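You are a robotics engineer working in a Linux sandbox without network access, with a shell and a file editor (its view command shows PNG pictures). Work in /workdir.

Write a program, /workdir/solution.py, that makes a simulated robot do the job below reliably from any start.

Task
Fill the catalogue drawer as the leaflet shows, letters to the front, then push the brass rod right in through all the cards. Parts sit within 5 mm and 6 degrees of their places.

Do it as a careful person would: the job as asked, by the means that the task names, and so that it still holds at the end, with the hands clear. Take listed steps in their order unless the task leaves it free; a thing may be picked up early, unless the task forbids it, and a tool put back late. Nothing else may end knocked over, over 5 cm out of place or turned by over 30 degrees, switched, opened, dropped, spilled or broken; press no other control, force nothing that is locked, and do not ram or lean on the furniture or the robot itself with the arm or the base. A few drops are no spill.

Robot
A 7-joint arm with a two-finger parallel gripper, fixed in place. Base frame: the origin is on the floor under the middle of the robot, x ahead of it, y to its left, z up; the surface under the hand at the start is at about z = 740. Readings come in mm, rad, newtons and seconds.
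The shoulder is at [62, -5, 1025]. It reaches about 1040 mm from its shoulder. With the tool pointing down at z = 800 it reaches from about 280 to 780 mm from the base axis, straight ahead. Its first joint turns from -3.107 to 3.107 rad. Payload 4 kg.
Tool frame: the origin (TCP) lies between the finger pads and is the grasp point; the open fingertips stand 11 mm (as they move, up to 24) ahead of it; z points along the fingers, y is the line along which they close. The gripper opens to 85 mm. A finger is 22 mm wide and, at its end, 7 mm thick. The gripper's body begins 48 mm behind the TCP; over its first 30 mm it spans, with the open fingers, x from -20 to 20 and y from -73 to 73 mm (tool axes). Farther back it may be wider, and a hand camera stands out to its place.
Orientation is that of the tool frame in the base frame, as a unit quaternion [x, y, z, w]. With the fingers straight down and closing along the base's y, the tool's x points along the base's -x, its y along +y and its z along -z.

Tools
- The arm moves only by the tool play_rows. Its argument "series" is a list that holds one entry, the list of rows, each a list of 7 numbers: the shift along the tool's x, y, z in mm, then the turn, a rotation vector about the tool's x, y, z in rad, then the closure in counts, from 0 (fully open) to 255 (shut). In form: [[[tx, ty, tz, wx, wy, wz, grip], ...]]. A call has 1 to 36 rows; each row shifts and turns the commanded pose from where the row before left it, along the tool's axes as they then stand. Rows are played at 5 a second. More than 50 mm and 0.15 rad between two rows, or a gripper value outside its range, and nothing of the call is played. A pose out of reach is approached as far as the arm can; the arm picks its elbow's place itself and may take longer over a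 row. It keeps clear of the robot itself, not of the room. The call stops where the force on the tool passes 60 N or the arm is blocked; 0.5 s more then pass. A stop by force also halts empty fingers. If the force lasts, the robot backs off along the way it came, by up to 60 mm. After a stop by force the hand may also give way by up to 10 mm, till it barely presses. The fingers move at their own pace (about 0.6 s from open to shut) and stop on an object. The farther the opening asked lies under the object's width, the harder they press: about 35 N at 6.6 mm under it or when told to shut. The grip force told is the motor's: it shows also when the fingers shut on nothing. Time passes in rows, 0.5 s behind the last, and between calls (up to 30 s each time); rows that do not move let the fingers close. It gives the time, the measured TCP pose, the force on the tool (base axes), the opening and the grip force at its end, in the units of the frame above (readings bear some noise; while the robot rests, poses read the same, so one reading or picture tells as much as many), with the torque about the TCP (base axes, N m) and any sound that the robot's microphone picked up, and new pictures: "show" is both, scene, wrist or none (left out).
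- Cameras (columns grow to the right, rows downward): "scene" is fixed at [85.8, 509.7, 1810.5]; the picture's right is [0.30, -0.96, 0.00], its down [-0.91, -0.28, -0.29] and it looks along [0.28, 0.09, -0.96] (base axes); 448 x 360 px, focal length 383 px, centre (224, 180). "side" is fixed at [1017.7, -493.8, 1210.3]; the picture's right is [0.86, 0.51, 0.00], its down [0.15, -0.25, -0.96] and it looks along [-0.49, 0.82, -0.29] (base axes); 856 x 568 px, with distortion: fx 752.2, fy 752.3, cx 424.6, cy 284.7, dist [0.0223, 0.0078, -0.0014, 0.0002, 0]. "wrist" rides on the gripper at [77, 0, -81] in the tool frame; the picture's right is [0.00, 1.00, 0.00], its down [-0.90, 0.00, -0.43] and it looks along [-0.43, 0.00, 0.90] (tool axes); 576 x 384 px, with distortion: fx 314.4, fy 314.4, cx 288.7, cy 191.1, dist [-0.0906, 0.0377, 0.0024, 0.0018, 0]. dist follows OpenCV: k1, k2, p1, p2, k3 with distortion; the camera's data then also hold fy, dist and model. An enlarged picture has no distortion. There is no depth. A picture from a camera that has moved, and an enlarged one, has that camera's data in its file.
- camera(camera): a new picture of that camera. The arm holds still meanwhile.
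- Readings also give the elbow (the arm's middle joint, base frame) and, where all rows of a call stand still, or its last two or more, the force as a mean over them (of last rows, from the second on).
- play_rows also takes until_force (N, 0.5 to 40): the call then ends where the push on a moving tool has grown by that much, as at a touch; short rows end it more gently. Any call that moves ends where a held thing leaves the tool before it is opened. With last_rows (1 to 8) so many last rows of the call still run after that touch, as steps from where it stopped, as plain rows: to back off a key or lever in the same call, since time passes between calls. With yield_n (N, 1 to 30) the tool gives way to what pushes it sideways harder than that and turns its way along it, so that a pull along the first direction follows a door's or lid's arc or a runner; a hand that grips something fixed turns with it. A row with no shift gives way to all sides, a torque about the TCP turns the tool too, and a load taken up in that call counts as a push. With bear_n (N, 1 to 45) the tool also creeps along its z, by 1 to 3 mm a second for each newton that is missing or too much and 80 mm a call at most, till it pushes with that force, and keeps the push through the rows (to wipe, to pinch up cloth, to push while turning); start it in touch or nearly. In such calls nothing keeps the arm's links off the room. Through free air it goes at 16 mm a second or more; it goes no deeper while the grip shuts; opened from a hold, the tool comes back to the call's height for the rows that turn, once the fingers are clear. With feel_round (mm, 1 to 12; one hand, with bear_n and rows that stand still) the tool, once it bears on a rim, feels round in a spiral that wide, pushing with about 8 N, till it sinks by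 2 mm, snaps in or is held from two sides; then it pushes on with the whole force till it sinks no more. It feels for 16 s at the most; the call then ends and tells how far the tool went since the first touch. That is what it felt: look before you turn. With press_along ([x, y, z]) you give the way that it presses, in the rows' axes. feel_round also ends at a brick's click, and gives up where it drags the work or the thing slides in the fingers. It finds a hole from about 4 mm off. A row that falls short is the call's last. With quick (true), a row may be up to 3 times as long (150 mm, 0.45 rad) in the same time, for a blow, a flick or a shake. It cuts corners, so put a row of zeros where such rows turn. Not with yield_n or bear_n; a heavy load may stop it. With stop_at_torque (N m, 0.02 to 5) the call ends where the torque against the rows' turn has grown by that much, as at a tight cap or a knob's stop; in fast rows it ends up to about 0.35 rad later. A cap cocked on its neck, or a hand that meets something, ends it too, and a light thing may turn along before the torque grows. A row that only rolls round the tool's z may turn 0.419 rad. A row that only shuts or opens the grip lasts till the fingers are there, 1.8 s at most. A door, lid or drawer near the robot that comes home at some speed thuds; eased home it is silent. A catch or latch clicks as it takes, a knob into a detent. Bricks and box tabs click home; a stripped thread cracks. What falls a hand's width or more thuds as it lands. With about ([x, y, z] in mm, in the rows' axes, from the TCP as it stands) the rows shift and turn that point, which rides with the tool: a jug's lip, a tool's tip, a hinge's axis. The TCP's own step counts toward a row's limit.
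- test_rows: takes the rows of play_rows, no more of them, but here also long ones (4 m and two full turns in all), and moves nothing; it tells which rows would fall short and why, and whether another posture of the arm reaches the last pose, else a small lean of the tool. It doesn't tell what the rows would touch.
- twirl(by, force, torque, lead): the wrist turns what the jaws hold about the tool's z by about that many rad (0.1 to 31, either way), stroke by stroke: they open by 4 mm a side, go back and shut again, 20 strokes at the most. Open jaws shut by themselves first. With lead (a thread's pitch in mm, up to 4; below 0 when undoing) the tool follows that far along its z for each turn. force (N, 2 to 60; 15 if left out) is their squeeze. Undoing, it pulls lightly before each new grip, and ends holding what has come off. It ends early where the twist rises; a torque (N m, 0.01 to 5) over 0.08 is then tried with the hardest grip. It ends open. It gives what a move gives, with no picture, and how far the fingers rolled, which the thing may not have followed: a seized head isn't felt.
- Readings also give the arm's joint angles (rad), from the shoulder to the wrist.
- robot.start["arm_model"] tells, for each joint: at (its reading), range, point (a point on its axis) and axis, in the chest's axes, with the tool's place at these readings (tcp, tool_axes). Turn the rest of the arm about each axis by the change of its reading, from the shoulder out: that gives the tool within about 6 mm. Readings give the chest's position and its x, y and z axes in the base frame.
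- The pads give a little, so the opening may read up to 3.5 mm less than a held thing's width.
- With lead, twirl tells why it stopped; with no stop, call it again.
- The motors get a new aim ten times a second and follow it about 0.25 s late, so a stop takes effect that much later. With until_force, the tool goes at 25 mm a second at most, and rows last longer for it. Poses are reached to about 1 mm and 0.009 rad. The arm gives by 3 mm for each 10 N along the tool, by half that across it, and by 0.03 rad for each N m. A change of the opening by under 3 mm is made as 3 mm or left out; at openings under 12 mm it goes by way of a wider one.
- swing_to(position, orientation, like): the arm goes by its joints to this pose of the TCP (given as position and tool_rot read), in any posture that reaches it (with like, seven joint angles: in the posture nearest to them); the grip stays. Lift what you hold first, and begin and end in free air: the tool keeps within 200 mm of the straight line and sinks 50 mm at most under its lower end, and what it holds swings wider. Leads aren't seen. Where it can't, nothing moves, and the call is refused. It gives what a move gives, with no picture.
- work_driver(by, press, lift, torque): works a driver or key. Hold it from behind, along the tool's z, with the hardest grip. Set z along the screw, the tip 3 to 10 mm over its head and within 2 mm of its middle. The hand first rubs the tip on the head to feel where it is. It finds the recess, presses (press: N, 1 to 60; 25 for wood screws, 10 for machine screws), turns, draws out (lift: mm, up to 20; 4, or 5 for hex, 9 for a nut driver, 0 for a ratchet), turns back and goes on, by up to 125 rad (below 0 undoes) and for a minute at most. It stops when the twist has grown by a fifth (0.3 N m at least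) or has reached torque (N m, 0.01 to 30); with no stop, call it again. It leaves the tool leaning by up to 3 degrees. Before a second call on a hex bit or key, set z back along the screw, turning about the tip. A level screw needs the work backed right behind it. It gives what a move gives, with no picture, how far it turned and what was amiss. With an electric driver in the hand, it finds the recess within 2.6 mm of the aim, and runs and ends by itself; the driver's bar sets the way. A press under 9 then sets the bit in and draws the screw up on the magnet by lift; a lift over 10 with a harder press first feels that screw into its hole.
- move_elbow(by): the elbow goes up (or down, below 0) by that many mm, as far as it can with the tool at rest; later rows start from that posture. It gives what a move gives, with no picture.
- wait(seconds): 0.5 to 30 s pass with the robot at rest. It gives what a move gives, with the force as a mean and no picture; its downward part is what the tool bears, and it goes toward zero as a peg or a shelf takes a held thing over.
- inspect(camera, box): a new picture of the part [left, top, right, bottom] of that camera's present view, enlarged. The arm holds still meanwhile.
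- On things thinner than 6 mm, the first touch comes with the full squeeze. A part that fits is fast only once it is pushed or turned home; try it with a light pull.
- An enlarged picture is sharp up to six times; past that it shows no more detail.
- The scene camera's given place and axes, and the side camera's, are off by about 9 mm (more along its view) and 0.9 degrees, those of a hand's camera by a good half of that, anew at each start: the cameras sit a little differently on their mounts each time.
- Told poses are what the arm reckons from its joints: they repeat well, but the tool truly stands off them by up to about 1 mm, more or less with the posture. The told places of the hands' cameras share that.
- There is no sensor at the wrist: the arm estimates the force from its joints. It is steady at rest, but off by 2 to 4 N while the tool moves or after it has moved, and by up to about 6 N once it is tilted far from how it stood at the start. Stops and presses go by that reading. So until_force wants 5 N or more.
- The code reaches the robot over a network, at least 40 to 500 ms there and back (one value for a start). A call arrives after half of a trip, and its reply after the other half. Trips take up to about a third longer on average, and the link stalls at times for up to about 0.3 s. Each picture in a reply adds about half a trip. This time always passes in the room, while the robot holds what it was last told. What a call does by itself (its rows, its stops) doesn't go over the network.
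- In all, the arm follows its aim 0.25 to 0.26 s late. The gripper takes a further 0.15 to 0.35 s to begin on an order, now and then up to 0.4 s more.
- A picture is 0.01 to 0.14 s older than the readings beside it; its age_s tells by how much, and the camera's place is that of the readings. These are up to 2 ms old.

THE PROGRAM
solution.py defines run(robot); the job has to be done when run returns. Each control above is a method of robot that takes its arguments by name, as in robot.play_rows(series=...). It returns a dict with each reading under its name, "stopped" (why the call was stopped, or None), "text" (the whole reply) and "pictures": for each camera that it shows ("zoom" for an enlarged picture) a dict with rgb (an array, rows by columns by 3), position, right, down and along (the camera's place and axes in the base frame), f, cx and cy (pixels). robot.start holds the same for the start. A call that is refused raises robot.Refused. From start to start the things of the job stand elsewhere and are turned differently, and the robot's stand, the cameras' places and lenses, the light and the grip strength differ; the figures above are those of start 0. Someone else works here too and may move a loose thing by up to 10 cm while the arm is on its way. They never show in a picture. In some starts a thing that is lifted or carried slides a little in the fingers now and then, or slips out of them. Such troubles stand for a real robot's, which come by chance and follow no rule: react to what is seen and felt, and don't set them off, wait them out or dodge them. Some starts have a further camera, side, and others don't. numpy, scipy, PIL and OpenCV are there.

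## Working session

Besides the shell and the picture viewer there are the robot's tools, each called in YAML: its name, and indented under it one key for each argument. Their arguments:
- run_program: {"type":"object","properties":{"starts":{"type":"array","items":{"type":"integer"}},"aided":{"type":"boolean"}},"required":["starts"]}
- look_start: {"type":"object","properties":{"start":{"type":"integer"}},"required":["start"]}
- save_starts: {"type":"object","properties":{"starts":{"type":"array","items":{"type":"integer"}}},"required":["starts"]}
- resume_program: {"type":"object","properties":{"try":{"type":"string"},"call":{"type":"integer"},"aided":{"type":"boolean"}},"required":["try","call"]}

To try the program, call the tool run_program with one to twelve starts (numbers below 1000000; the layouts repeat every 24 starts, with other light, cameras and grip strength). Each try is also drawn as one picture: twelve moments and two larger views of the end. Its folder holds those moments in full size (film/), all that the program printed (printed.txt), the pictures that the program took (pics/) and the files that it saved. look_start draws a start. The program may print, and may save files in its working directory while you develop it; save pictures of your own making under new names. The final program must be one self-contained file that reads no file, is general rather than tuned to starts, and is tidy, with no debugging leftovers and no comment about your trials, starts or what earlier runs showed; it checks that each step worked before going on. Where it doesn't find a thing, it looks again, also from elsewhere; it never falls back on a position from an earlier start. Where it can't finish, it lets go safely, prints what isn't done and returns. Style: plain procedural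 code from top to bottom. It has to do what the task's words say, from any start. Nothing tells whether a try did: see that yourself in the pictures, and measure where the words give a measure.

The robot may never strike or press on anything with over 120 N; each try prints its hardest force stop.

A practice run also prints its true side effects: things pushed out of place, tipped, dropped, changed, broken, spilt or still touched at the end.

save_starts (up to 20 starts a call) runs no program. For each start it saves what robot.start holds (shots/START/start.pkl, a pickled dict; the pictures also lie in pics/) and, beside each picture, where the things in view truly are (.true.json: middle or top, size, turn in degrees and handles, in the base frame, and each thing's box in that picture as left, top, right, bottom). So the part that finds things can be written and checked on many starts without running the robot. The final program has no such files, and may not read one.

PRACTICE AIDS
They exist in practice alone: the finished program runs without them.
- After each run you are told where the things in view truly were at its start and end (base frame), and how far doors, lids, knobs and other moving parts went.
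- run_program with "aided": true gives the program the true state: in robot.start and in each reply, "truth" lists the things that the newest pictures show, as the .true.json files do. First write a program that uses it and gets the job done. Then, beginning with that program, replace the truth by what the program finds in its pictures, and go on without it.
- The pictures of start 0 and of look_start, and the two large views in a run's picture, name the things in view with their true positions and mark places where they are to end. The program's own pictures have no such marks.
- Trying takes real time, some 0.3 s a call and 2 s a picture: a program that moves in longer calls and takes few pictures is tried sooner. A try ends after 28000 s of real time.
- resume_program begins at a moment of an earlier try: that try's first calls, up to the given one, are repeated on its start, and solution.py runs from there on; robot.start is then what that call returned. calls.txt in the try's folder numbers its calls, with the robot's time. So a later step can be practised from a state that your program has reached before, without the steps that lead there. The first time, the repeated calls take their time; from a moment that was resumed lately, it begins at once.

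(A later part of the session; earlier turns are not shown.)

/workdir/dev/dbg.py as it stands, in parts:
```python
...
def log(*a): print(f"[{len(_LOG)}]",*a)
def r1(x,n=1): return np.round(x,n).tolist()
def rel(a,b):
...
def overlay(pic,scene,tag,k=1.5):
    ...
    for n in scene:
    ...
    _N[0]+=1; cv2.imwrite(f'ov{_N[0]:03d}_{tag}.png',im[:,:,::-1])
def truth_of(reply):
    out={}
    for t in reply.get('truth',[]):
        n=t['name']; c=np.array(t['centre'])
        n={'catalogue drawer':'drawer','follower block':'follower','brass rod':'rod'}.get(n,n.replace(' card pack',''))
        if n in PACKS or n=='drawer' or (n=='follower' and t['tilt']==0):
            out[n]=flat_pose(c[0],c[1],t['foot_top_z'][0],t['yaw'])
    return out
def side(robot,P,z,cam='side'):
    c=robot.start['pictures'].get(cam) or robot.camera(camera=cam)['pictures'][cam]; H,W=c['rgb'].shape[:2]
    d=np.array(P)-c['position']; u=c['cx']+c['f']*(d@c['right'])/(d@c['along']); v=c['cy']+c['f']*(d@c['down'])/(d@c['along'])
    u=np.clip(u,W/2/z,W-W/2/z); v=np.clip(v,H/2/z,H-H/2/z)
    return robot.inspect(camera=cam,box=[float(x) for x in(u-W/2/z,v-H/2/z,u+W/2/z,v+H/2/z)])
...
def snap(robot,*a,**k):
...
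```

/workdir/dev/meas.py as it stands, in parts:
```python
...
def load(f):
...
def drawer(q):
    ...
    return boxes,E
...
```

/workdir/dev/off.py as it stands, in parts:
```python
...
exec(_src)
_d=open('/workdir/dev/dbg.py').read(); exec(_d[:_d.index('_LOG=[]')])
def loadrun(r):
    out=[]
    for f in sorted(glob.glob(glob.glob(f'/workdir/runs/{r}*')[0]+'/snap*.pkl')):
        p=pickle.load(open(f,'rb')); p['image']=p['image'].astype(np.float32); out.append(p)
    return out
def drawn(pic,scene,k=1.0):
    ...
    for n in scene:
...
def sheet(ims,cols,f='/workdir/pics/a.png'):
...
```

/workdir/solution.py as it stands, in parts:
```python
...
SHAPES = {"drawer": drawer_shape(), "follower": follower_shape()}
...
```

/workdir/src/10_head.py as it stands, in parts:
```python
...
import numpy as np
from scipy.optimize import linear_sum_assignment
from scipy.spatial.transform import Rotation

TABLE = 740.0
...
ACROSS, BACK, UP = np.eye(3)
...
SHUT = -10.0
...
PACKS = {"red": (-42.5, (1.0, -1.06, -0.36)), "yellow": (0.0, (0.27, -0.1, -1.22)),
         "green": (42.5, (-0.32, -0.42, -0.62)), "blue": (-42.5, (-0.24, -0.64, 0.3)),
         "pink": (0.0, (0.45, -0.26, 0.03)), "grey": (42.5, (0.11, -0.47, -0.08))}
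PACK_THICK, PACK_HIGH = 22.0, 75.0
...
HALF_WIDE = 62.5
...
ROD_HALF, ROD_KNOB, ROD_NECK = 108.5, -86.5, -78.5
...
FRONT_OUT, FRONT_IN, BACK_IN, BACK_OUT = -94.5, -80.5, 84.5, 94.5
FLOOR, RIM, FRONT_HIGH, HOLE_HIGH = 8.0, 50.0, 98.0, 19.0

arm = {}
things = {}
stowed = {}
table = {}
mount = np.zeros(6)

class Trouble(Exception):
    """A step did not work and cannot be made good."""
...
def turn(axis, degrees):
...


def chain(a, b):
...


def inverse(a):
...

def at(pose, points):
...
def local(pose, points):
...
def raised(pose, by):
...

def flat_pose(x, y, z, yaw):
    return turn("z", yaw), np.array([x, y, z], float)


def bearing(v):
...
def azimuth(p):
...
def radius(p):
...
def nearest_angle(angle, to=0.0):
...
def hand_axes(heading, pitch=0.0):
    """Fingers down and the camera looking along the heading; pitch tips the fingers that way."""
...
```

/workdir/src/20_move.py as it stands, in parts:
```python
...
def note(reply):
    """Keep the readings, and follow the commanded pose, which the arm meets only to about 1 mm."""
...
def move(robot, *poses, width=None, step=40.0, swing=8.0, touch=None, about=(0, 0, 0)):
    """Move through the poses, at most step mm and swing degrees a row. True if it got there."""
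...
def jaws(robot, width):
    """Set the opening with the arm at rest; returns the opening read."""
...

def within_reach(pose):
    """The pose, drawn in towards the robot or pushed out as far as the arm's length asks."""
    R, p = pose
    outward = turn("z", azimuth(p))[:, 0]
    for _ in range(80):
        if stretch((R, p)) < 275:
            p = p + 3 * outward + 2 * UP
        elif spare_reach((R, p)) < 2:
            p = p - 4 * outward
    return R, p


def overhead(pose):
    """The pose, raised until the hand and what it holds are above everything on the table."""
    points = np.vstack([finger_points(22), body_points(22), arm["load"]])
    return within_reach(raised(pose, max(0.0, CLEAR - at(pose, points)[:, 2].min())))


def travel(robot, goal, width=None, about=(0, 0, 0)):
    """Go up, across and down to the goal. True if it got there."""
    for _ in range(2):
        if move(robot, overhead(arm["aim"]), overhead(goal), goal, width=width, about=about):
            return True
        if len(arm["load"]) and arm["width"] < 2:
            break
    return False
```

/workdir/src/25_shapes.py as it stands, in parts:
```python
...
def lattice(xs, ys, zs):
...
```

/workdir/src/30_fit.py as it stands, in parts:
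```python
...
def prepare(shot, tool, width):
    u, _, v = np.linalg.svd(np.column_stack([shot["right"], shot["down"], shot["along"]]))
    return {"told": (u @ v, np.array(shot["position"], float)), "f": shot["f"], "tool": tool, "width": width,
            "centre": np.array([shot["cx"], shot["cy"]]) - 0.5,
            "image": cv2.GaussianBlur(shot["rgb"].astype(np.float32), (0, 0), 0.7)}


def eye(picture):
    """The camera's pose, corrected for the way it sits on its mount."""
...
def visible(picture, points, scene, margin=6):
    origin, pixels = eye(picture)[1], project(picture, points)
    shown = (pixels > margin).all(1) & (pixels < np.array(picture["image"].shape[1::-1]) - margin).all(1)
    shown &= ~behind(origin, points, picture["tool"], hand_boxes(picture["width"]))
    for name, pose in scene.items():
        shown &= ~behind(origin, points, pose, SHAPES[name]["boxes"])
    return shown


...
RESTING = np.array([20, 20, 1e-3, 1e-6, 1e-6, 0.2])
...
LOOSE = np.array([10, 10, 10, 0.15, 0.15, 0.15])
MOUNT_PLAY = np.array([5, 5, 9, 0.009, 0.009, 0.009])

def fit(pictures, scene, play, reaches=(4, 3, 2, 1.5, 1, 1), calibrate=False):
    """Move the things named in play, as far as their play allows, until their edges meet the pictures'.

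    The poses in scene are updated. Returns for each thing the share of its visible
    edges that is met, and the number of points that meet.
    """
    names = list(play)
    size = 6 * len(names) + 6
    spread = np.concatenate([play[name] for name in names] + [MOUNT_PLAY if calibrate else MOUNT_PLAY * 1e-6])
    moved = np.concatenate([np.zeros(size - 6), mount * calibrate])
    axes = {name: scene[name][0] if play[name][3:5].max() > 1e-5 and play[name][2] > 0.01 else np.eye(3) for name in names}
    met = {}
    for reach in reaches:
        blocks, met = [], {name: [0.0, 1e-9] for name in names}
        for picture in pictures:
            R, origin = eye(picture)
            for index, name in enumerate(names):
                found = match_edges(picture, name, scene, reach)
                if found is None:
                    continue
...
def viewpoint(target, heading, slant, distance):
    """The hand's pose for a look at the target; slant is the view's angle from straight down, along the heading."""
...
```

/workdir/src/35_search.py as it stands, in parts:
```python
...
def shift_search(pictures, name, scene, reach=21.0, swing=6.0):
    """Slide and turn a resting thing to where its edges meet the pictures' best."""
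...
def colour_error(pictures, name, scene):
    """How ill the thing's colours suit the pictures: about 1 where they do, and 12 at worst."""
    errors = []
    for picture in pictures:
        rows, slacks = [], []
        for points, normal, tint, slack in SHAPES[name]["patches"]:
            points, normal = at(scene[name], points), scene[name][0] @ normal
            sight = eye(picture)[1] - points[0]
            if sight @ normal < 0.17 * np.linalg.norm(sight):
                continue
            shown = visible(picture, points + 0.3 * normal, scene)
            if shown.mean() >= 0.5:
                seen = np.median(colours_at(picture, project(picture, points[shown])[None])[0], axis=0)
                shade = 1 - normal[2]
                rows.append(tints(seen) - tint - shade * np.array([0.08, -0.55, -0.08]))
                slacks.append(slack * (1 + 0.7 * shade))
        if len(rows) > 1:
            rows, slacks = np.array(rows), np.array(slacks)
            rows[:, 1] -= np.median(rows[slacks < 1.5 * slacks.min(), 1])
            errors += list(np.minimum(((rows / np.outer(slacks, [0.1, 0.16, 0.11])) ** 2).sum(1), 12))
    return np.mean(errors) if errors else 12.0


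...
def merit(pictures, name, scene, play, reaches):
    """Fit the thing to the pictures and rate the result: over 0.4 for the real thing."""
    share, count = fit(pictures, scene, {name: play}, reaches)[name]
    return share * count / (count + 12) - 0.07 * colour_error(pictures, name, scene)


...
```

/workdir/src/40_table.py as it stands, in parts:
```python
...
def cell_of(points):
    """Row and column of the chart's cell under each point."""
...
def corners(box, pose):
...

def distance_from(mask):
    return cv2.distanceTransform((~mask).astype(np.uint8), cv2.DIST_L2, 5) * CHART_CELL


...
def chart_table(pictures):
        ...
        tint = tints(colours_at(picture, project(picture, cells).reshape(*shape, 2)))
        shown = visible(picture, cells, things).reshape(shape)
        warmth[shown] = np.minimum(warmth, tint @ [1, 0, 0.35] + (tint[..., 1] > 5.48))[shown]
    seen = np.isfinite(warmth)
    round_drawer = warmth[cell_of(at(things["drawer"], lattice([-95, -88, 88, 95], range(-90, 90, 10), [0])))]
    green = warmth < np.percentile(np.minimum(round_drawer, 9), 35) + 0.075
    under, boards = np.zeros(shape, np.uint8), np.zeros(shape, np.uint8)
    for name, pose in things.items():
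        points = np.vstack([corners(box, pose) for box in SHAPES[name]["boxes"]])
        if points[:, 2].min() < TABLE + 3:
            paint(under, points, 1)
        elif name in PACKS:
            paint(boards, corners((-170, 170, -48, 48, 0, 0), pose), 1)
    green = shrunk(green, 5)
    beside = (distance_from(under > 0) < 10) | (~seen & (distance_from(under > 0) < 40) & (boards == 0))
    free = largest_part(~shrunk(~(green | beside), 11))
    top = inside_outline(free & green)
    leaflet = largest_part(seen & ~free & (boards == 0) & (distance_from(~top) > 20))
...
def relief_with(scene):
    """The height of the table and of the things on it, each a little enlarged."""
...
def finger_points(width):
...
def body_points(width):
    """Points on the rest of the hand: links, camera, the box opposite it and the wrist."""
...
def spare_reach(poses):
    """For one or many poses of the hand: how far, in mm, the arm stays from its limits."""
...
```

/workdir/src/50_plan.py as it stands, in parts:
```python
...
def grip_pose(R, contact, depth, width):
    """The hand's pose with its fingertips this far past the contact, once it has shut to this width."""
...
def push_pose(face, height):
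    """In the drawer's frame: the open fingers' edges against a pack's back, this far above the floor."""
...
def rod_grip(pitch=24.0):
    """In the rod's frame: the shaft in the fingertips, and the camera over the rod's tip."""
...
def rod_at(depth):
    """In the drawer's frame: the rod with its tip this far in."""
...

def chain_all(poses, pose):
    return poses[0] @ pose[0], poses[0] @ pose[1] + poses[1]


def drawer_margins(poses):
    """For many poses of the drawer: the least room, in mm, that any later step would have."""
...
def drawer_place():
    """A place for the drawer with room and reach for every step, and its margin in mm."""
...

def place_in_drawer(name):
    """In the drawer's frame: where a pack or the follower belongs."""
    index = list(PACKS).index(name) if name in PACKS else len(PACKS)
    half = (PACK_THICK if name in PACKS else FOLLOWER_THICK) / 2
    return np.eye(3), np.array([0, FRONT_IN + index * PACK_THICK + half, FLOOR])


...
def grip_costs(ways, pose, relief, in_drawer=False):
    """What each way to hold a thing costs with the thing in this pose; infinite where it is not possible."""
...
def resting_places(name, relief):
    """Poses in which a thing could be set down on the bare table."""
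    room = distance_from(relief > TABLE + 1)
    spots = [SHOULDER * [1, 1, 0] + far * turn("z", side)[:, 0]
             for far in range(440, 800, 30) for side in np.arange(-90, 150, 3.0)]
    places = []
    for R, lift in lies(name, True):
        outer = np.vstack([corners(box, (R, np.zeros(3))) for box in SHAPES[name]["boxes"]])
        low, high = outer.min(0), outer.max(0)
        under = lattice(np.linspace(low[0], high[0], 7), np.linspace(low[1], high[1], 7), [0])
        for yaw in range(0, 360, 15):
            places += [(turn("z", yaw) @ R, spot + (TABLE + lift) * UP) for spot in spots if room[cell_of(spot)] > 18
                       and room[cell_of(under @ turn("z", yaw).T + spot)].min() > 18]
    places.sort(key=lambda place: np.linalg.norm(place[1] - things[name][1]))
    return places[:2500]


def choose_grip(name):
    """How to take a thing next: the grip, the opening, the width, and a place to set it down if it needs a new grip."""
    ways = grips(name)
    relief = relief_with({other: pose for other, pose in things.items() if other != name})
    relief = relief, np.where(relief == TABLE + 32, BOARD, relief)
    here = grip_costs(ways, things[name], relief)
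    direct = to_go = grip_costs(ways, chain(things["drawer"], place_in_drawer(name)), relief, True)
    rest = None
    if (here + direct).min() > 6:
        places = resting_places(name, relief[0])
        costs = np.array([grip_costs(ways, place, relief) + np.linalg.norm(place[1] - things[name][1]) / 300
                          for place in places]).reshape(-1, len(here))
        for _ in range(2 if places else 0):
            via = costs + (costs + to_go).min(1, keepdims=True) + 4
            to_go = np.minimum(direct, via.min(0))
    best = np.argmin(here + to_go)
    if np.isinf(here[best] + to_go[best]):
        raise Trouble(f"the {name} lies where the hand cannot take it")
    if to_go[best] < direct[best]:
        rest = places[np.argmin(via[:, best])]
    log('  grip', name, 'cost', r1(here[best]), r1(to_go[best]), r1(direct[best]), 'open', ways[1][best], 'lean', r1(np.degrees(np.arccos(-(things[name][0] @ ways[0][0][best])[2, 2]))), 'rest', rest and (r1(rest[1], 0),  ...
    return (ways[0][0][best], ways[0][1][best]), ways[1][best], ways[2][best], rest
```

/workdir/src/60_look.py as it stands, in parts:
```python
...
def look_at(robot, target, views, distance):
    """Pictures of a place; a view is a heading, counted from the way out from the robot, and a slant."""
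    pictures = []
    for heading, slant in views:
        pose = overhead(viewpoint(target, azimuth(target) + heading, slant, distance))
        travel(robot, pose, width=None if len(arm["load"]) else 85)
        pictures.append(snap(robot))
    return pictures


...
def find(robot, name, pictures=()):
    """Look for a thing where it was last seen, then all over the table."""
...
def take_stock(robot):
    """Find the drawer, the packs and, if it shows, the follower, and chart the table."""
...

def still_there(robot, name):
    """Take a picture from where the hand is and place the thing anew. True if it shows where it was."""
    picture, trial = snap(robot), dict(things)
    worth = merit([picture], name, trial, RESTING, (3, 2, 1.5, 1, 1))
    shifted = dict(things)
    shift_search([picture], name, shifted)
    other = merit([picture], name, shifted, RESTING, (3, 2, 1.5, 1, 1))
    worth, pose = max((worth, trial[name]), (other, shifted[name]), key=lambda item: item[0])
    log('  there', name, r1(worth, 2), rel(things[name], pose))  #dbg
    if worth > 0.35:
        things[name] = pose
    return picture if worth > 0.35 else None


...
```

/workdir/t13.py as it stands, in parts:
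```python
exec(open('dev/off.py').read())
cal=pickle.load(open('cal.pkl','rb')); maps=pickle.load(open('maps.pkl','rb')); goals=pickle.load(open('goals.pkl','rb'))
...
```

```bash
cd /workdir; python - <<'E'
import re
def sub(f,a,b):
    s=open(f).read(); assert s.count(a)==1,(f,a,s.count(a)); open(f,'w').write(s.replace(a,b))
sub('src/10_head.py','from scipy.optimize import linear_sum_assignment\n','')
sub('src/10_head.py','arm = {}\nthings = {}\nstowed = {}\n','arm = {}\nthings = {}\nheld = {}\nstowed = []\n')
sub('src/10_head.py','''def flat_pose(x, y, z, yaw):
    return turn("z", yaw), np.array([x, y, z], float)
''','''def shifted(pose, x=0.0, y=0.0, z=0.0):
    """The pose, moved along its own axes."""
    return pose[0], at(pose, [x, y, z])
''')
sub('src/20_move.py','''    points = np.vstack([finger_points(22), body_points(22), arm["load"]])
''','''    points = np.vstack([finger_points(22), body_points(22), *(extent(name, held[name]) for name in held)])
''')
sub('src/20_move.py','''        if len(arm["load"]) and arm["width"] < 2:
            break
''','''        if held and not holding():
            break
''')
sub('src/20_move.py','''def within_reach(pose):''','''def holding():
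    return arm["width"] > 1.2


def within_reach(pose):''')
sub('src/30_fit.py','''            "centre": np.array([shot["cx"], shot["cy"]]) - 0.5,
''','''            "carried": {name: chain(tool, pose) for name, pose in held.items()},
            "centre": np.array([shot["cx"], shot["cy"]]) - 0.5,
''')
sub('src/30_fit.py','''    for name, pose in scene.items():
        shown &= ~behind''','''    for name, pose in {**picture["carried"], **scene}.items():
        shown &= ~behind''')
sub('src/30_fit.py','''    axes = {name: scene[name][0] if play[name][3:5].max() > 1e-5 and play[name][2] > 0.01 else np.eye(3) for name in names}
''','''    axes = {name: pictures[0]["tool"][0] if name in pictures[0]["carried"] else np.eye(3) for name in names}
''')
sub('src/30_fit.py','MOUNT_PLAY =','''PINCHED = np.array([4, 0.5, 4, 0.01, 0.1, 0.01])
BY_KNOB = np.array([4, 2, 4, 0.05, 0.1, 0.08])
MOUNT_PLAY =''')
sub('src/40_table.py','def distance_from(mask):','''def extent(name, pose):
    return np.vstack([corners(box, pose) for box in SHAPES[name]["boxes"]])


def distance_from(mask):''')
sub('src/40_table.py','''        points = np.vstack([corners(box, pose) for box in SHAPES[name]["boxes"]])
        if points''','''        points = extent(name, pose)
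        if points''')
sub('src/50_plan.py','''np.vstack([corners(box, (R, np.zeros(3))) for box in SHAPES[name]["boxes"]])''','extent(name, (R, np.zeros(3)))')
sub('src/60_look.py','None if len(arm["load"]) else 85','None if held else 85')
sub('dev/dbg.py','def truth_of(reply):','''def flat_pose(x,y,z,yaw): return turn("z",yaw),np.array([x,y,z],float)
def truth_of(reply):''')
s=open('dev/off.py').read().replace("p['image']=p['image'].astype(np.float32);","p['image']=p['image'].astype(np.float32); p.setdefault('carried',{});"); open('dev/off.py','w').write(s)
s=open('src/60_look.py').read(); s=s[:s.index('def still_there')]+'''def still_there(picture, name, scene):
    """Place a resting thing anew from one picture. True if it shows about where it was."""
    trials = [dict(scene), dict(scene)]
    shift_search([picture], name, trials[1])
    worths = [merit([picture], name, trial, RESTING, (3, 2, 1.5, 1, 1)) for trial in trials]
    log('  there', name, r1(worths, 2), rel(scene[name], trials[np.argmax(worths)][name]))  #dbg
    if max(worths) > 0.35:
        scene[name] = trials[np.argmax(worths)][name]
    return max(worths) > 0.35


def in_hand(picture, name):
    """Find out how far the held thing has slid or turned between the pads. True if it shows."""
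    down = local((arm["pose"][0], np.zeros(3)), -UP) * [1, 0, 1]
    play = BY_KNOB if name == "follower" else PINCHED
    best = -9, None
    for slid, turned in ((slid, turned) for slid in (0, 7, 14, 21) for turned in (0, -6, 6, -13, 13)):
        start = chain((turn("y", turned), slid * down / np.linalg.norm(down)), held[name])
        trial = {**things, name: chain(arm["pose"], start)}
        worth = merit([picture], name, trial, play, (5, 4, 3, 2, 1.5, 1, 1)) - 0.002 * (slid + abs(turned))
        if worth > best[0]:
            best = worth, trial[name]
    log('  in hand', name, r1(best[0], 2), rel(held[name], chain(inverse(arm["pose"]), best[1])))  #dbg
    if best[0] > 0.25:
        held[name], picture["carried"][name] = chain(inverse(arm["pose"]), best[1]), best[1]
    return best[0] > 0.25
'''
open('src/60_look.py','w').write(s)
E
cat > t14.py <<'E'
exec(open('dev/off.py').read())
cal=pickle.load(open('cal.pkl','rb')); maps=pickle.load(open('maps.pkl','rb')); goals=pickle.load(open('goals.pkl','rb'))
for s in range(24):
    sc,m=cal[s]; things.clear(); things.update(sc); table.update(maps[s]); D=things['drawer']; G=goals[s]
    rel_=relief_with({n:p for n,p in things.items() if n!='drawer'})
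    room=distance_from(rel_>TABLE+1); tall=distance_from(rel_>TABLE+33)
    R=things['rod']
    line=[D[1]+(G[1]-D[1])*t for t in np.linspace(0,1,6)]
    print(s,'r',round(radius(D[1])),'skew',round(nearest_angle(bearing(D[0][:,1])-azimuth(D[1]))),'->',round(radius(G[1])),round(nearest_angle(bearing(G[0][:,1])-azimuth(G[1]))),'d',round(np.linalg.norm(D[1]-G[1])),'room',[int(room[cell_of(p)]) for p in line],'tall',[int(tall[cell_of(p)]) for p in line],'| rod r',round(radius(R[1])),'skew',round(nearest_angle(bearing(R[0][:,1])-azimuth(R[1]))),'reach',round(float(spare_reach(chain(R,rod_grip())))))
E
python t14.py
```

```text
0 r 672 skew -172 -> 608 -40 d 73 room [120, 131, 139, 131, 123, 116] tall [135, 148, 157, 148, 139, 131] | rod r 717 skew 24 reach 108
1 r 636 skew -19 -> 568 20 d 69 room [117, 118, 120, 123, 126, 127] tall [135, 135, 137, 139, 143, 145] | rod r 655 skew 29 reach 165
2 r 647 skew -24 -> 568 -20 d 82 room [127, 122, 120, 121, 120, 123] tall [154, 150, 143, 143, 141, 139] | rod r 527 skew 16 reach 163
3 r 685 skew -15 -> 568 -20 d 121 room [137, 121, 115, 111, 117, 122] tall [148, 146, 136, 133, 135, 138] | rod r 605 skew 30 reach 213
4 r 584 skew 22 -> 568 20 d 19 room [140, 143, 139, 139, 137, 137] tall [160, 159, 155, 155, 151, 151] | rod r 595 skew 33 reach 220
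5 r 610 skew 3 -> 568 -20 d 42 room [127, 127, 123, 123, 121, 117] tall [154, 151, 144, 143, 141, 137] | rod r 587 skew 32 reach 228
6 r 513 skew -12 -> 496 -40 d 39 room [101, 107, 108, 111, 109, 108] tall [120, 126, 131, 139, 146, 139] | rod r 540 skew 35 reach 197
7 r 658 skew -15 -> 568 20 d 93 room [118, 120, 120, 126, 128, 134] tall [145, 140, 140, 143, 145, 151] | rod r 649 skew 32 reach 167
8 r 521 skew -80 -> 568 -20 d 74 room [131, 135, 125, 112, 105, 93] tall [150, 152, 143, 131, 126, 119] | rod r 575 skew 33 reach 229
9 r 605 skew 13 -> 568 -20 d 42 room [147, 143, 139, 135, 131, 128] tall [161, 158, 154, 150, 146, 143] | rod r 570 skew 26 reach 215
10 r 661 skew -14 -> 568 -20 d 102 room [111, 110, 114, 116, 120, 124] tall [138, 131, 135, 135, 136, 140] | rod r 572 skew 25 reach 215
11 r 717 skew -13 -> 576 -24 d 145 room [111, 107, 109, 112, 116, 123] tall [113, 130, 128, 126, 130, 140] | rod r 652 skew 29 reach 168
12 r 586 skew -160 -> 568 -20 d 27 room [123, 123, 117, 115, 111, 109] tall [141, 142, 137, 134, 131, 127] | rod r 628 skew 29 reach 192
13 r 656 skew -15 -> 568 -20 d 98 room [112, 112, 117, 126, 128, 130] tall [125, 125, 128, 138, 139, 135] | rod r 604 skew 20 reach 224
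14 r 659 skew 155 -> 568 -20 d 91 room [115, 119, 121, 127, 129, 126] tall [135, 137, 139, 145, 146, 143] | rod r 671 skew 27 reach 150
15 r 645 skew -24 -> 568 -20 d 78 room [110, 124, 123, 120, 115, 111] tall [115, 131, 139, 135, 128, 127] | rod r 528 skew 13 reach 162
16 r 661 skew -14 -> 568 -20 d 95 room [120, 123, 123, 126, 126, 130] tall [140, 140, 139, 143, 146, 149] | rod r 591 skew 17 reach 227
17 r 707 skew -16 -> 576 -24 d 135 room [103, 103, 109, 115, 118, 118] tall [126, 122, 123, 130, 137, 134] | rod r 667 skew 26 reach 157
18 r 712 skew -3 -> 576 -24 d 140 room [125, 119, 115, 116, 115, 115] tall [128, 136, 134, 134, 129, 128] | rod r 685 skew 41 reach 119
19 r 712 skew -2 -> 576 -24 d 140 room [114, 111, 112, 115, 118, 123] tall [131, 130, 128, 131, 137, 139] | rod r 656 skew 22 reach 170
20 r 716 skew 7 -> 568 -20 d 148 room [119, 115, 117, 120, 123, 123] tall [139, 132, 131, 132, 139, 137] | rod r 695 skew 28 reach 126
21 r 642 skew -33 -> 568 -20 d 74 room [135, 131, 123, 117, 115, 106] tall [157, 151, 143, 135, 131, 123] | rod r 527 skew 15 reach 162
22 r 569 skew -20 -> 528 -28 d 56 room [111, 122, 129, 120, 111, 103] tall [130, 140, 147, 140, 131, 122] | rod r 496 skew 23 reach 138
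23 r 624 skew -10 -> 568 -20 d 57 room [124, 128, 128, 123, 117, 112] tall [141, 145, 147, 140, 134, 128] | rod r 525 skew 15 reach 161
```

```bash
cd /workdir; python - <<'E'
s=open('src/50_plan.py').read()
a=s.index('def place_in_drawer')
s=s[:a]+'''def drawer_grip(goal):
    """The best way to hold the drawer by a side wall, both where it stands and at the goal."""
    choices = [(heading, pitch, x, y) for heading in (-90, 90) for pitch in (-20, -10, 0, 10, 20)
               for x in (-67.5, 67.5) for y in (-35, -15, 10, 35)]
    poses = [grip_pose(hand_axes(heading, pitch), (x, y, RIM), 30, 8) for heading, pitch, x, y in choices]
    ways = (tuple(np.array(part) for part in zip(*poses)), np.full(len(poses), 35), np.full(len(poses), 8),
            np.array([abs(y + 15) / 25 for _, _, _, y in choices]))
    costs, bare = 0, relief_with(without("drawer"))
    for pose in (things["drawer"], goal):
        rolls = [nearest_angle(bearing(pose[0][:, 0]) + choice[0] - azimuth(pose[1]) - 180) for choice in choices]
        costs = costs + grip_costs(ways, pose, (relief_with({**things, "drawer": pose}), bare)) + np.abs(rolls) / 60
    if np.isinf(costs.min()):
        raise Trouble("the drawer stands where the hand cannot take it")
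    return poses[np.argmin(costs)]


def drawer_route(goal):
    """Where on its way to the goal the drawer is best turned, and how high it has to be lifted."""
    start, relief = things["drawer"], relief_with(without("drawer"))
    body = lattice(np.linspace(-78, 78, 14), np.linspace(FRONT_OUT - 3, BACK_OUT + 3, 17), [0])
    swing = nearest_angle(bearing(goal[0][:, 0]) - bearing(start[0][:, 0]))
    angles = np.linspace(0, swing if abs(swing) < 120 else 360, 37)
    routes = []
    for pivot in np.linspace(start[1], goal[1], 9):
        poses = ([(start[0], p) for p in np.linspace(start[1], pivot, 8)]
                 + [(turn("z", angle) @ start[0], pivot) for angle in angles]
                 + [(goal[0], p) for p in np.linspace(pivot, goal[1], 8)])
        heights = np.array([relief[cell_of(at(pose, body))] for pose in poses]) - TABLE
        routes.append((heights.max() + heights.mean(), pivot, min(heights.max() + 10, 125)))
    return min(routes, key=lambda route: route[0])[1:]


'''+s[a:]
s=s.replace('''    relief = relief_with({other: pose for other, pose in things.items() if other != name})
''','''    relief = relief_with(without(name))
''')
s=s.replace('''def chain_all(poses, pose):''','''def without(name):
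    return {other: pose for other, pose in things.items() if other != name}


def chain_all(poses, pose):''')
open('src/50_plan.py','w').write(s)
E
cat > src/70_job.py <<'E'


# ---------------------------------------------------------------- handling

def pick_up(robot, name, grip, opening, width):
    """Look at a thing on the way down to it, and take it. True if it is between the fingers."""
    travel(robot, overhead(shifted(chain(things[name], grip), z=-80)), width=opening)
    if not still_there(snap(robot), name, things):
        return False
    move(robot, raised(chain(things[name], grip), 45))
    if not still_there(snap(robot), name, things):
        return False
    goal = chain(things[name], grip)
    move(robot, raised(goal, 42))
    if move(robot, goal, step=5, touch=12) and width - 4.5 < jaws(robot, SHUT) < width + 2.5:
        log('  took', name, arm['width'], rel(goal, arm['pose']))  #dbg
        held[name] = inverse(grip)
        del things[name]
        return True
    log('  NOT taken', name, arm['width'])  #dbg
    jaws(robot, opening)
    move(robot, raised(arm["aim"], 50), step=15)
    return False


def let_go(robot, opening):
    """Open the fingers, note where that leaves the held thing, and rise clear of it."""
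    for name in list(held):
        things[name] = chain(arm["pose"], held.pop(name))
    jaws(robot, opening)
    move(robot, raised(arm["aim"], 45), step=15)


def carrying(name, pose):
    """The hand's pose that puts the held thing at this pose."""
    return chain(pose, inverse(held[name]))


def in_drawer(x, y, z, tilt=0.0):
    return chain(things["drawer"], (turn("y", tilt), np.array([x, y, z], float)))


def place_drawer(robot):
    """Turn and shift the empty drawer so that every later step has room and is within reach."""
    for _ in range(4):
        goal, margin = drawer_place()
        present = drawer_margins((things["drawer"][0][None], things["drawer"][1][None]))[0]
        log('drawer margins', r1(present), r1(margin), r1(radius(goal[1])))  #dbg
        if present > min(margin, 16) - 7:
            return
        grip, (pivot, lift) = drawer_grip(goal), drawer_route(goal)
        log('drawer grip', r1(grip[1]), r1(grip[0][:, 2]), 'lift', lift)  #dbg
        planned = things["drawer"]
        if pick_up(robot, "drawer", grip, 35, 8):
            route = [chain(arm["aim"], held["drawer"]), (planned[0], pivot), (goal[0], pivot), goal]
            route = [carrying("drawer", raised(pose, lift)) for pose in route]
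            if move(robot, *route, step=15, swing=5, about=held["drawer"][1]):
                move(robot, carrying("drawer", goal), step=5, touch=12)
            let_go(robot, 35)
        locate_drawer(robot)
    raise Trouble("the drawer could not be brought within reach")


def locate_drawer(robot):
    things["drawer"] = turn("z", bearing(things["drawer"][0][:, 0])), np.r_[things["drawer"][1][:2], TABLE]
    picture = look_at(robot, things["drawer"][1] + 40 * UP, [(180, -5)], 260)[0]
    if not still_there(picture, "drawer", things):
        find(robot, "drawer")


def set_down(robot, name, place, opening):
    """Put the held thing down on the table, to take it in another way."""
    travel(robot, carrying(name, raised(place, 45)))
    if holding():
        in_hand(snap(robot), name)
        move(robot, carrying(name, raised(place, 25)))
        move(robot, carrying(name, raised(place, -1)), step=4, touch=8)
    let_go(robot, opening)
    things[name] = place


def aim_over_drawer(robot, name, y):
    """Hold the thing over its place, and find out how it and the drawer lie. False if it has been dropped."""
    for _ in range(3):
        travel(robot, carrying(name, in_drawer(0, y, PACK_HIGH + 45)))
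        if not holding():
            return False
        picture = snap(robot)
        in_hand(picture, name)
        if still_there(picture, "drawer", things):
            overlay(picture, {**things, **picture['carried']}, name + '_hover', 1)  #dbg
            return True
        find(robot, "drawer")
    raise Trouble("the drawer cannot be made out under the hand")


def lower_in(robot, name):
    """Lower the held thing into the drawer, one corner first, and let go. True if it went in."""
    place = place_in_drawer(name)[1][1]
    high, low = (place + 3.5, place + 0.3) if name == "follower" else (place + (18 if stowed else 36),) * 2
    tilt = 5.0
    dip = HALF_WIDE * np.sin(np.radians(tilt))
    for _ in range(4):
        if not aim_over_drawer(robot, name, high):
            break
        way = [in_drawer(-1.5, high, FLOOR + PACK_HIGH + 14, tilt), in_drawer(-1.5, high, RIM + dip + 14, tilt),
               in_drawer(-1.5, low, RIM + dip + 4, tilt), in_drawer(-1.5, low, RIM + dip - 4, tilt),
               in_drawer(1.2, low, RIM - dip + 3, tilt), in_drawer(1.0, low, RIM - dip - 3, tilt),
               in_drawer(0, low + 0.5, RIM - 20), in_drawer(0, low + 0.5, FLOOR - 0.5)]
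        way = [carrying(name, pose) for pose in way]
        move(robot, way[0], step=15)
        arrived = move(robot, *way[1:], step=4, touch=10)
        if not holding():
            break
        if not arrived:
            in_hand(snap(robot), name)
        reached = chain(inverse(things["drawer"]), chain(arm["pose"], held[name]))
        log('  lowered', name, arrived, rel(things['drawer'], chain(arm['pose'], held[name])), r1(arm['force']))  #dbg
        if reached[1][2] < RIM - 18:
            if not arrived:
                move(robot, carrying(name, in_drawer(0, low + 0.5, FLOOR - 0.5)), step=4, touch=10)
            let_go(robot, 29 if name in PACKS else 32)
            things[name] = in_drawer(0, low, FLOOR)
            return True
        move(robot, raised(arm["aim"], 30), step=10)
    let_go(robot, 50)
    return False


def gap_before(robot, name):
    """Look into the drawer: how far the thing stands behind its place, or None if it does not stand there."""
    relative = chain(inverse(things["drawer"]), things[name])
    travel(robot, chain(things["drawer"], viewpoint(relative[1] + 60 * UP, -90, 22, 215)), width=50)
    picture = snap(robot)
    if not still_there(picture, "drawer", things):
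        find(robot, "drawer")
        return None
    things[name] = chain(things["drawer"], relative)
    there = still_there(picture, name, things)
    overlay(picture, things, name + '_in', 1)  #dbg
    log('  stands', name, there, rel(chain(things['drawer'], place_in_drawer(name)), things[name]))  #dbg
    return local(things["drawer"], things[name][1])[1] - place_in_drawer(name)[1][1] if there else None


def push_forward(robot, name, gap):
    """Slide a pack up to the one before it: low down, where there is room for that, so that it does not tip."""
    back = place_in_drawer(name)[1][1] + PACK_THICK / 2
    last = name == list(PACKS)[-1]

    def hand(face, lift=0.0):
        pose = grip_pose(hand_axes(0), (0, face + 12.5, FLOOR + 44), 0, 0) if last else push_pose(face, 10)
        return chain(things["drawer"], raised(pose, lift))

    travel(robot, hand(back + gap + 4, 90 - 40 * last), width=0 if last else 50)
    if move(robot, hand(back + gap + 4), step=5, touch=12):
        move(robot, hand(back - 1.5), step=3)
        move(robot, hand(back + 5), step=10)
    move(robot, raised(arm["aim"], 100), step=25)


def seat(robot, name):
    """Close the gap before a thing in the drawer. True if it stands in its place."""
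    for _ in range(4):
        gap = gap_before(robot, name)
        if gap is None:
            return False
        if gap < 1.8 or name == "follower":
            origin = place_in_drawer(name)[1].repeat(2)
            SHAPES["drawer"]["boxes"] += [tuple(box + origin) for box in SHAPES[name]["boxes"]]
            stowed.append(name)
            del things[name]
            return True
        push_forward(robot, name, gap)
        things[name] = chain(things["drawer"], place_in_drawer(name))
    raise Trouble(f"the {name} does not slide into its place")


def stow(robot, name):
    """Bring a pack or the follower to its place in the drawer."""
    if name not in things:
        find(robot, name)
    for _ in range(9):
        grip, opening, width, rest = choose_grip(name)
        if pick_up(robot, name, grip, opening, width):
            move(robot, raised(arm["aim"], 25), step=10)
            if rest:
                set_down(robot, name, rest, opening)
                continue
            if lower_in(robot, name) and seat(robot, name):
                return
        find(robot, name)
    raise Trouble(f"the {name} could not be put in its place")


def thread_rod(robot):
    find(robot, "rod")
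    for _ in range(4):
        if pick_up(robot, "rod", rod_grip(), 28, 5):
            break
        find(robot, "rod")
    move(robot, raised(arm["aim"], 25), step=10)
    print(arm["width"])
    travel(robot, carrying("rod", chain(things["drawer"], raised(rod_at(-22), 90))))
    picture = snap(robot)
    still_there(picture, "drawer", things)
    overlay(picture, {**things, **picture['carried']}, 'rod_high', 1.5)
    move(robot, carrying("rod", chain(things["drawer"], rod_at(-22))), step=15)
    picture = snap(robot)
    still_there(picture, "drawer", things)
    overlay(picture, {**things, **picture['carried']}, 'rod_low', 1.5)
    picture = snap(robot, 3, at(things["drawer"], [0, FRONT_OUT - 10, HOLE_HIGH]))
    overlay(picture, {**things, **picture['carried']}, 'rod_zoom', 1.5)
    side(robot, at(things["drawer"], [0, FRONT_OUT - 10, HOLE_HIGH]), 6)
    ok = move(robot, carrying("rod", chain(things["drawer"], rod_at(65))), step=4, touch=8)
    log('rod in', ok, arm['force'])
    picture = snap(robot)
    still_there(picture, "drawer", things)
    overlay(picture, {**things, **picture['carried']}, 'rod_in', 1.5)
    let_go(robot, 28)
    snap(robot)

    def hand(depth, lift=0.0):
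        R = hand_axes(-90, -8)
        return chain(things["drawer"], (R, np.array([0, FRONT_OUT + depth - 2 * ROD_HALF, 8 + lift]) - R @ [11, 0, 24.4]))

    travel(robot, hand(55, 50), width=0)
    snap(robot)
    move(robot, hand(55), step=10)
    for depth in (100, 150, 180, 189):
        ok = move(robot, hand(depth), step=4, touch=15)
        log('pushed', depth, ok, arm['force'])
        picture = snap(robot)
        still_there(picture, "drawer", things)
    move(robot, hand(180), hand(180, 120))
    snap(robot)
    locate_drawer(robot)


def run(robot):
    note(robot.start)
    wrist, fixed = robot.start["pictures"]["wrist"], robot.start["pictures"]["scene"]
    arm.update(grip=0.0, frame=wrist["rgb"].shape[1::-1], focal=wrist["f"])
    along = np.array(fixed["along"])
    table["bearing"] = azimuth(fixed["position"] + along * (TABLE - fixed["position"][2]) / along[2])
    try:
        take_stock(robot)
        place_drawer(robot)
        for name in [*PACKS, "follower"]:
            log('STOW', name)  #dbg
            stow(robot, name)
        thread_rod(robot)
    except (Trouble, robot.Refused) as trouble:
        print("Not done:", trouble)
E
./mk dev/dbg.py && echo ok
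```

```text
ok
```

run_program:
  starts: [5]
  aided: true

```text
start 5: the program ran to its end; ended at 98 s after 32 calls; force stops 0; side effects: none; picture: runs/015_start5/film.png
truly, at the start (base frame, mm): catalogue drawer middle [461.0, 462.0, 789.0], turned -38.0 degrees; red card pack middle [507.0, 208.0, 797.0], turned -42.0 degrees; yellow card pack middle [132.0, 485.0, 797.0], turned -57.0 degrees; green card pack middle [557.0, 264.0, 797.0], turned -42.0 degrees; blue card pack middle [258.0, 566.0, 797.0], turned -57.0 degrees; pink card pack middle [457.0, 151.0, 797.0], turned -42.0 degrees; grey card pack middle [195.0, 526.0, 797.0], turned -57.0 degrees; follower block middle [110.0, 728.0, 790.0], turned 79.0 degrees; brass rod middle [628.0, 154.0, 768.0], turned -42.0 degrees; card and rod board middle [537.0, 181.0, 756.0], turned -42.0 degrees
truly, at the end (base frame, mm): catalogue drawer middle [447.0, 399.0, 789.0], turned -38.0 degrees; red card pack middle [507.0, 208.0, 797.0], turned -42.0 degrees; yellow card pack middle [132.0, 485.0, 797.0], turned -57.0 degrees; green card pack middle [557.0, 264.0, 797.0], turned -42.0 degrees; blue card pack middle [258.0, 566.0, 797.0], turned -57.0 degrees; pink card pack middle [457.0, 151.0, 797.0], turned -42.0 degrees; grey card pack middle [195.0, 526.0, 797.0], turned -57.0 degrees; follower block middle [110.0, 728.0, 790.0], turned 79.0 degrees; brass rod middle [628.0, 154.0, 768.0], turned -42.0 degrees; card and rod board middle [537.0, 181.0, 756.0], turned -42.0 degrees; card board middle [173.0, 559.0, 755.0], turned -57.0 degrees; catalogue leaflet middle [618.0, 667.0, 873.0], turned -37.0 degrees
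[5] calibrated [-6.0, -0.1, 11.1] [10.3, 15.1, 0.3] 6
[5]  stock red [(0.7, [507.0, 208.0, 752.0], -42.0), (0.47, [133.0, 484.0, 752.0], -57.0)]
[5]  stock yellow [(0.65, [133.0, 484.0, 752.0], -57.0), (0.35, [134.0, 485.0, 752.0], 123.0)]
[5]  stock green [(0.64, [557.0, 264.0, 752.0], -41.0), (0.35, [196.0, 525.0, 752.0], -57.0)]
[5]  stock blue [(0.78, [258.0, 566.0, 752.0], -57.0), (0.44, [196.0, 525.0, 752.0], -57.0)]
[5]  stock pink [(0.64, [458.0, 151.0, 752.0], -42.0), (0.56, [458.0, 151.0, 752.0], 138.0)]
[5]  stock grey [(0.76, [196.0, 525.0, 752.0], -57.0), (0.49, [196.0, 526.0, 752.0], 123.0)]
[5]  stock follower [(0.81, [111.0, 727.0, 740.0], 79.0), (0.81, [111.0, 727.0, 740.0], -101.0)]
[5] drawer margins -26.3 19.9 568.0
[5] drawer grip [-67.5, -15.0, 44.3] [0.0, 0.0, -1.0] lift 10.0
[6]   there drawer [-0.73, -0.13] ([28.3, 1.0, -0.0], [0.0, -0.0, 0.2])
[7]   there drawer [-0.54, 0.03] ([28.4, -4.9, -0.0], [0.0, -0.0, -0.3])
[10]   near drawer False [(0.63, [447.0, 398.0, 740.0], -38.0), (0.24, [430.0, 377.0, 740.0], 142.0), (0.06, [462.0, 417.0, 740.0], 142.0)]
[10] drawer margins -36.2 19.9 568.0
[10] drawer grip [-67.5, -15.0, 44.3] [0.0, 0.0, -1.0] lift 10.0
[11]   there drawer [0.2, 0.2] ([-0.1, 0.3, -0.0], [0.0, -0.0, -0.1])
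[12]   there drawer [0.67, 0.67] ([0.1, -0.4, -0.0], [0.0, -0.0, -0.0])
[12] drawer margins -36.6 19.9 568.0
[12] drawer grip [-67.5, -15.0, 44.3] [0.0, 0.0, -1.0] lift 10.0
[13]   there drawer [0.22, 0.22] ([0.1, 0.7, -0.0], [0.0, -0.0, -0.1])
[14]   there drawer [0.69, 0.69] ([-0.0, 0.1, -0.0], [-0.0, -0.0, -0.0])
[14] drawer margins -36.6 19.9 568.0
[14] drawer grip [-67.5, -15.0, 44.3] [0.0, 0.0, -1.0] lift 10.0
[15]   there drawer [0.23, 0.23] ([-0.1, 0.4, 0.0], [-0.0, -0.0, -0.1])
[16]   there drawer [0.7, 0.7] ([0.0, -0.0, -0.0], [0.0, -0.0, -0.0])
Not done: the drawer could not be brought within reach
```

```bash
cd /workdir; cat > t.py <<'E'
exec(open('dev/off.py').read())
P=loadrun('015'); mount[:]=P[-1]['mount']
sc=P[11]['things']
sheet([drawn(P[k],{'drawer':P[k]['things']['drawer']}) if 'drawer' in P[k]['things'] else drawn(P[k],{}) for k in (4,5,6,10,11,7)],3)
for k in (10,11):
    t=dict(sc); print(fit([P[k]],t,{'drawer':RESTING}),colour_error([P[k]],'drawer',t))
E
python t.py; cat runs/015*/calls.txt | head -20
```

```text
{'drawer': (0.88, 227)} 8.952186095287058
{'drawer': (0.89, 323)} 2.7008609080546147
1 6.3 s play_rows
2 6.6 s inspect
3 9.4 s play_rows
4 9.7 s inspect
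5 12.5 s play_rows
6 12.8 s inspect
7 22.8 s play_rows
8 23.1 s inspect
9 28.5 s play_rows
10 28.8 s inspect
11 52.7 s play_rows
12 53.0 s inspect
13 56.1 s play_rows
14 56.4 s inspect
15 60.5 s play_rows
16 60.8 s inspect
17 65.9 s play_rows
18 66.2 s inspect
19 71.5 s play_rows
20 71.8 s inspect
```

View /workdir/pics/a.png

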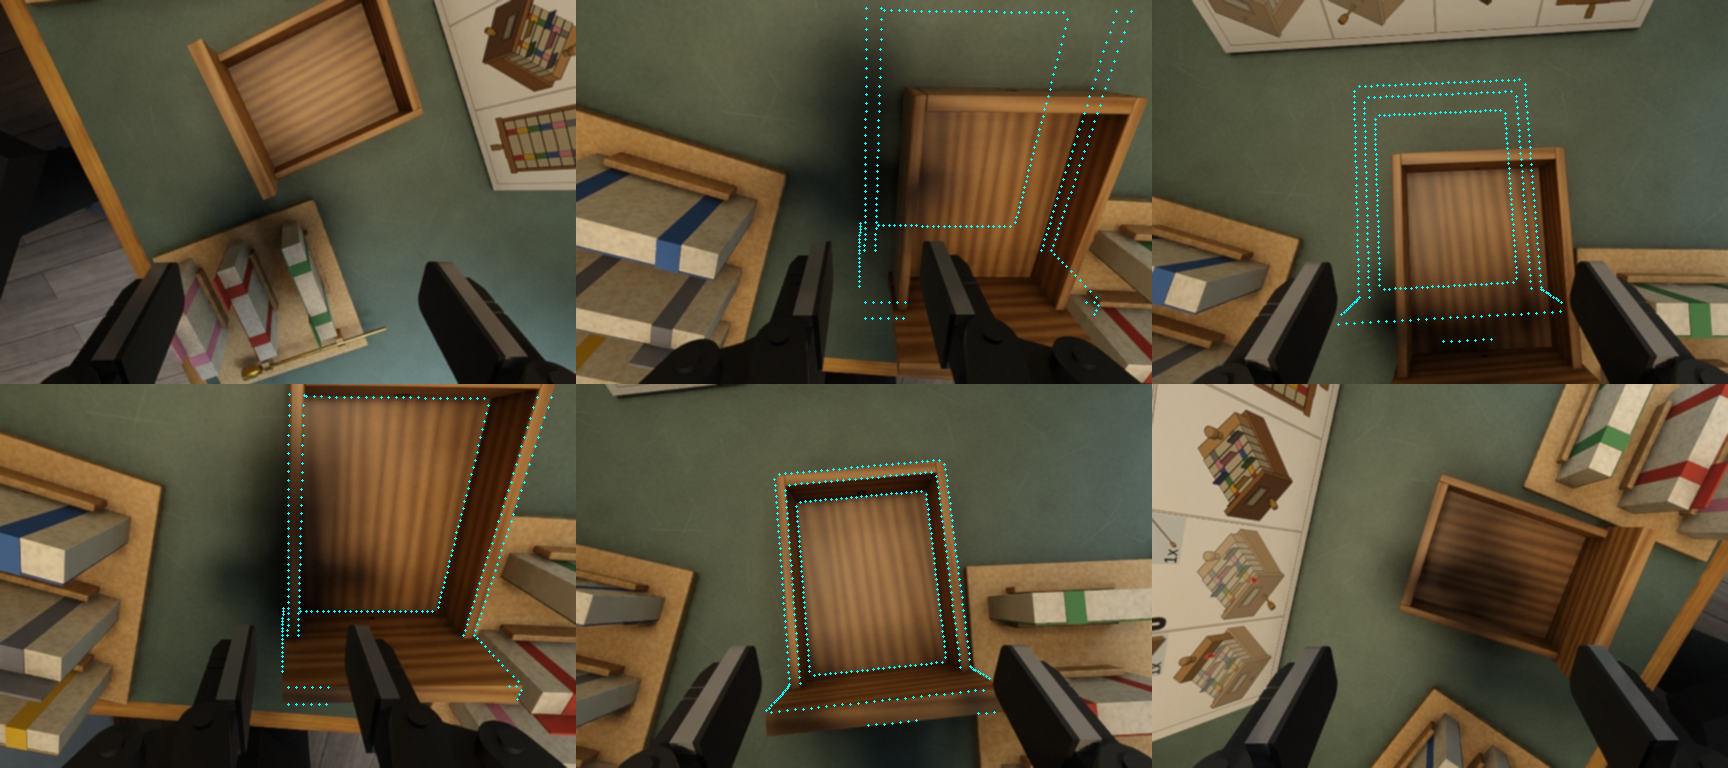

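```bash
cd /workdir; cat > dev/sub.py <<'E'
def sub(f,a,b,n=1):
    f='/workdir/src/'+f if '/' not in f else f
    s=open(f).read(); assert s.count(a)==n,(f,a,s.count(a)); open(f,'w').write(s.replace(a,b))
def between(f,a,b,new):
    f='/workdir/src/'+f if '/' not in f else f
    s=open(f).read(); i=s.index(a); j=s.index(b,i+1) if b else len(s); open(f,'w').write(s[:i]+new+s[j:])
E
python - <<'E'
from dev.sub import *
sub('35_search.py','''            errors += list(np.minimum(((rows / np.outer(slacks, [0.1, 0.16, 0.11])) ** 2).sum(1), 12))
''','''            shadow = np.interp(eye(picture)[1][2] - TABLE, [230, 300], [1, 0])
            spread = np.array([0.1, 0.16, 0.11]) + shadow * np.array([0.06, 0.45, 0.07])
            errors += list(np.minimum(((rows / np.outer(slacks, spread)) ** 2).sum(1), 12))
''')
sub('35_search.py','''    return share * count / (count + 12) - 0.07 * colour_error(pictures, name, scene)
''','''    arm['dbg'] = share, count, r1(colour_error(pictures, name, scene))  #dbg
    return share * count / (count + 12) - 0.07 * colour_error(pictures, name, scene)
''')
sub('60_look.py',"name, r1(worths, 2), rel","name, r1(worths, 2), arm['dbg'], rel")
E
./mk dev/dbg.py && echo ok
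```

```text
ok
```

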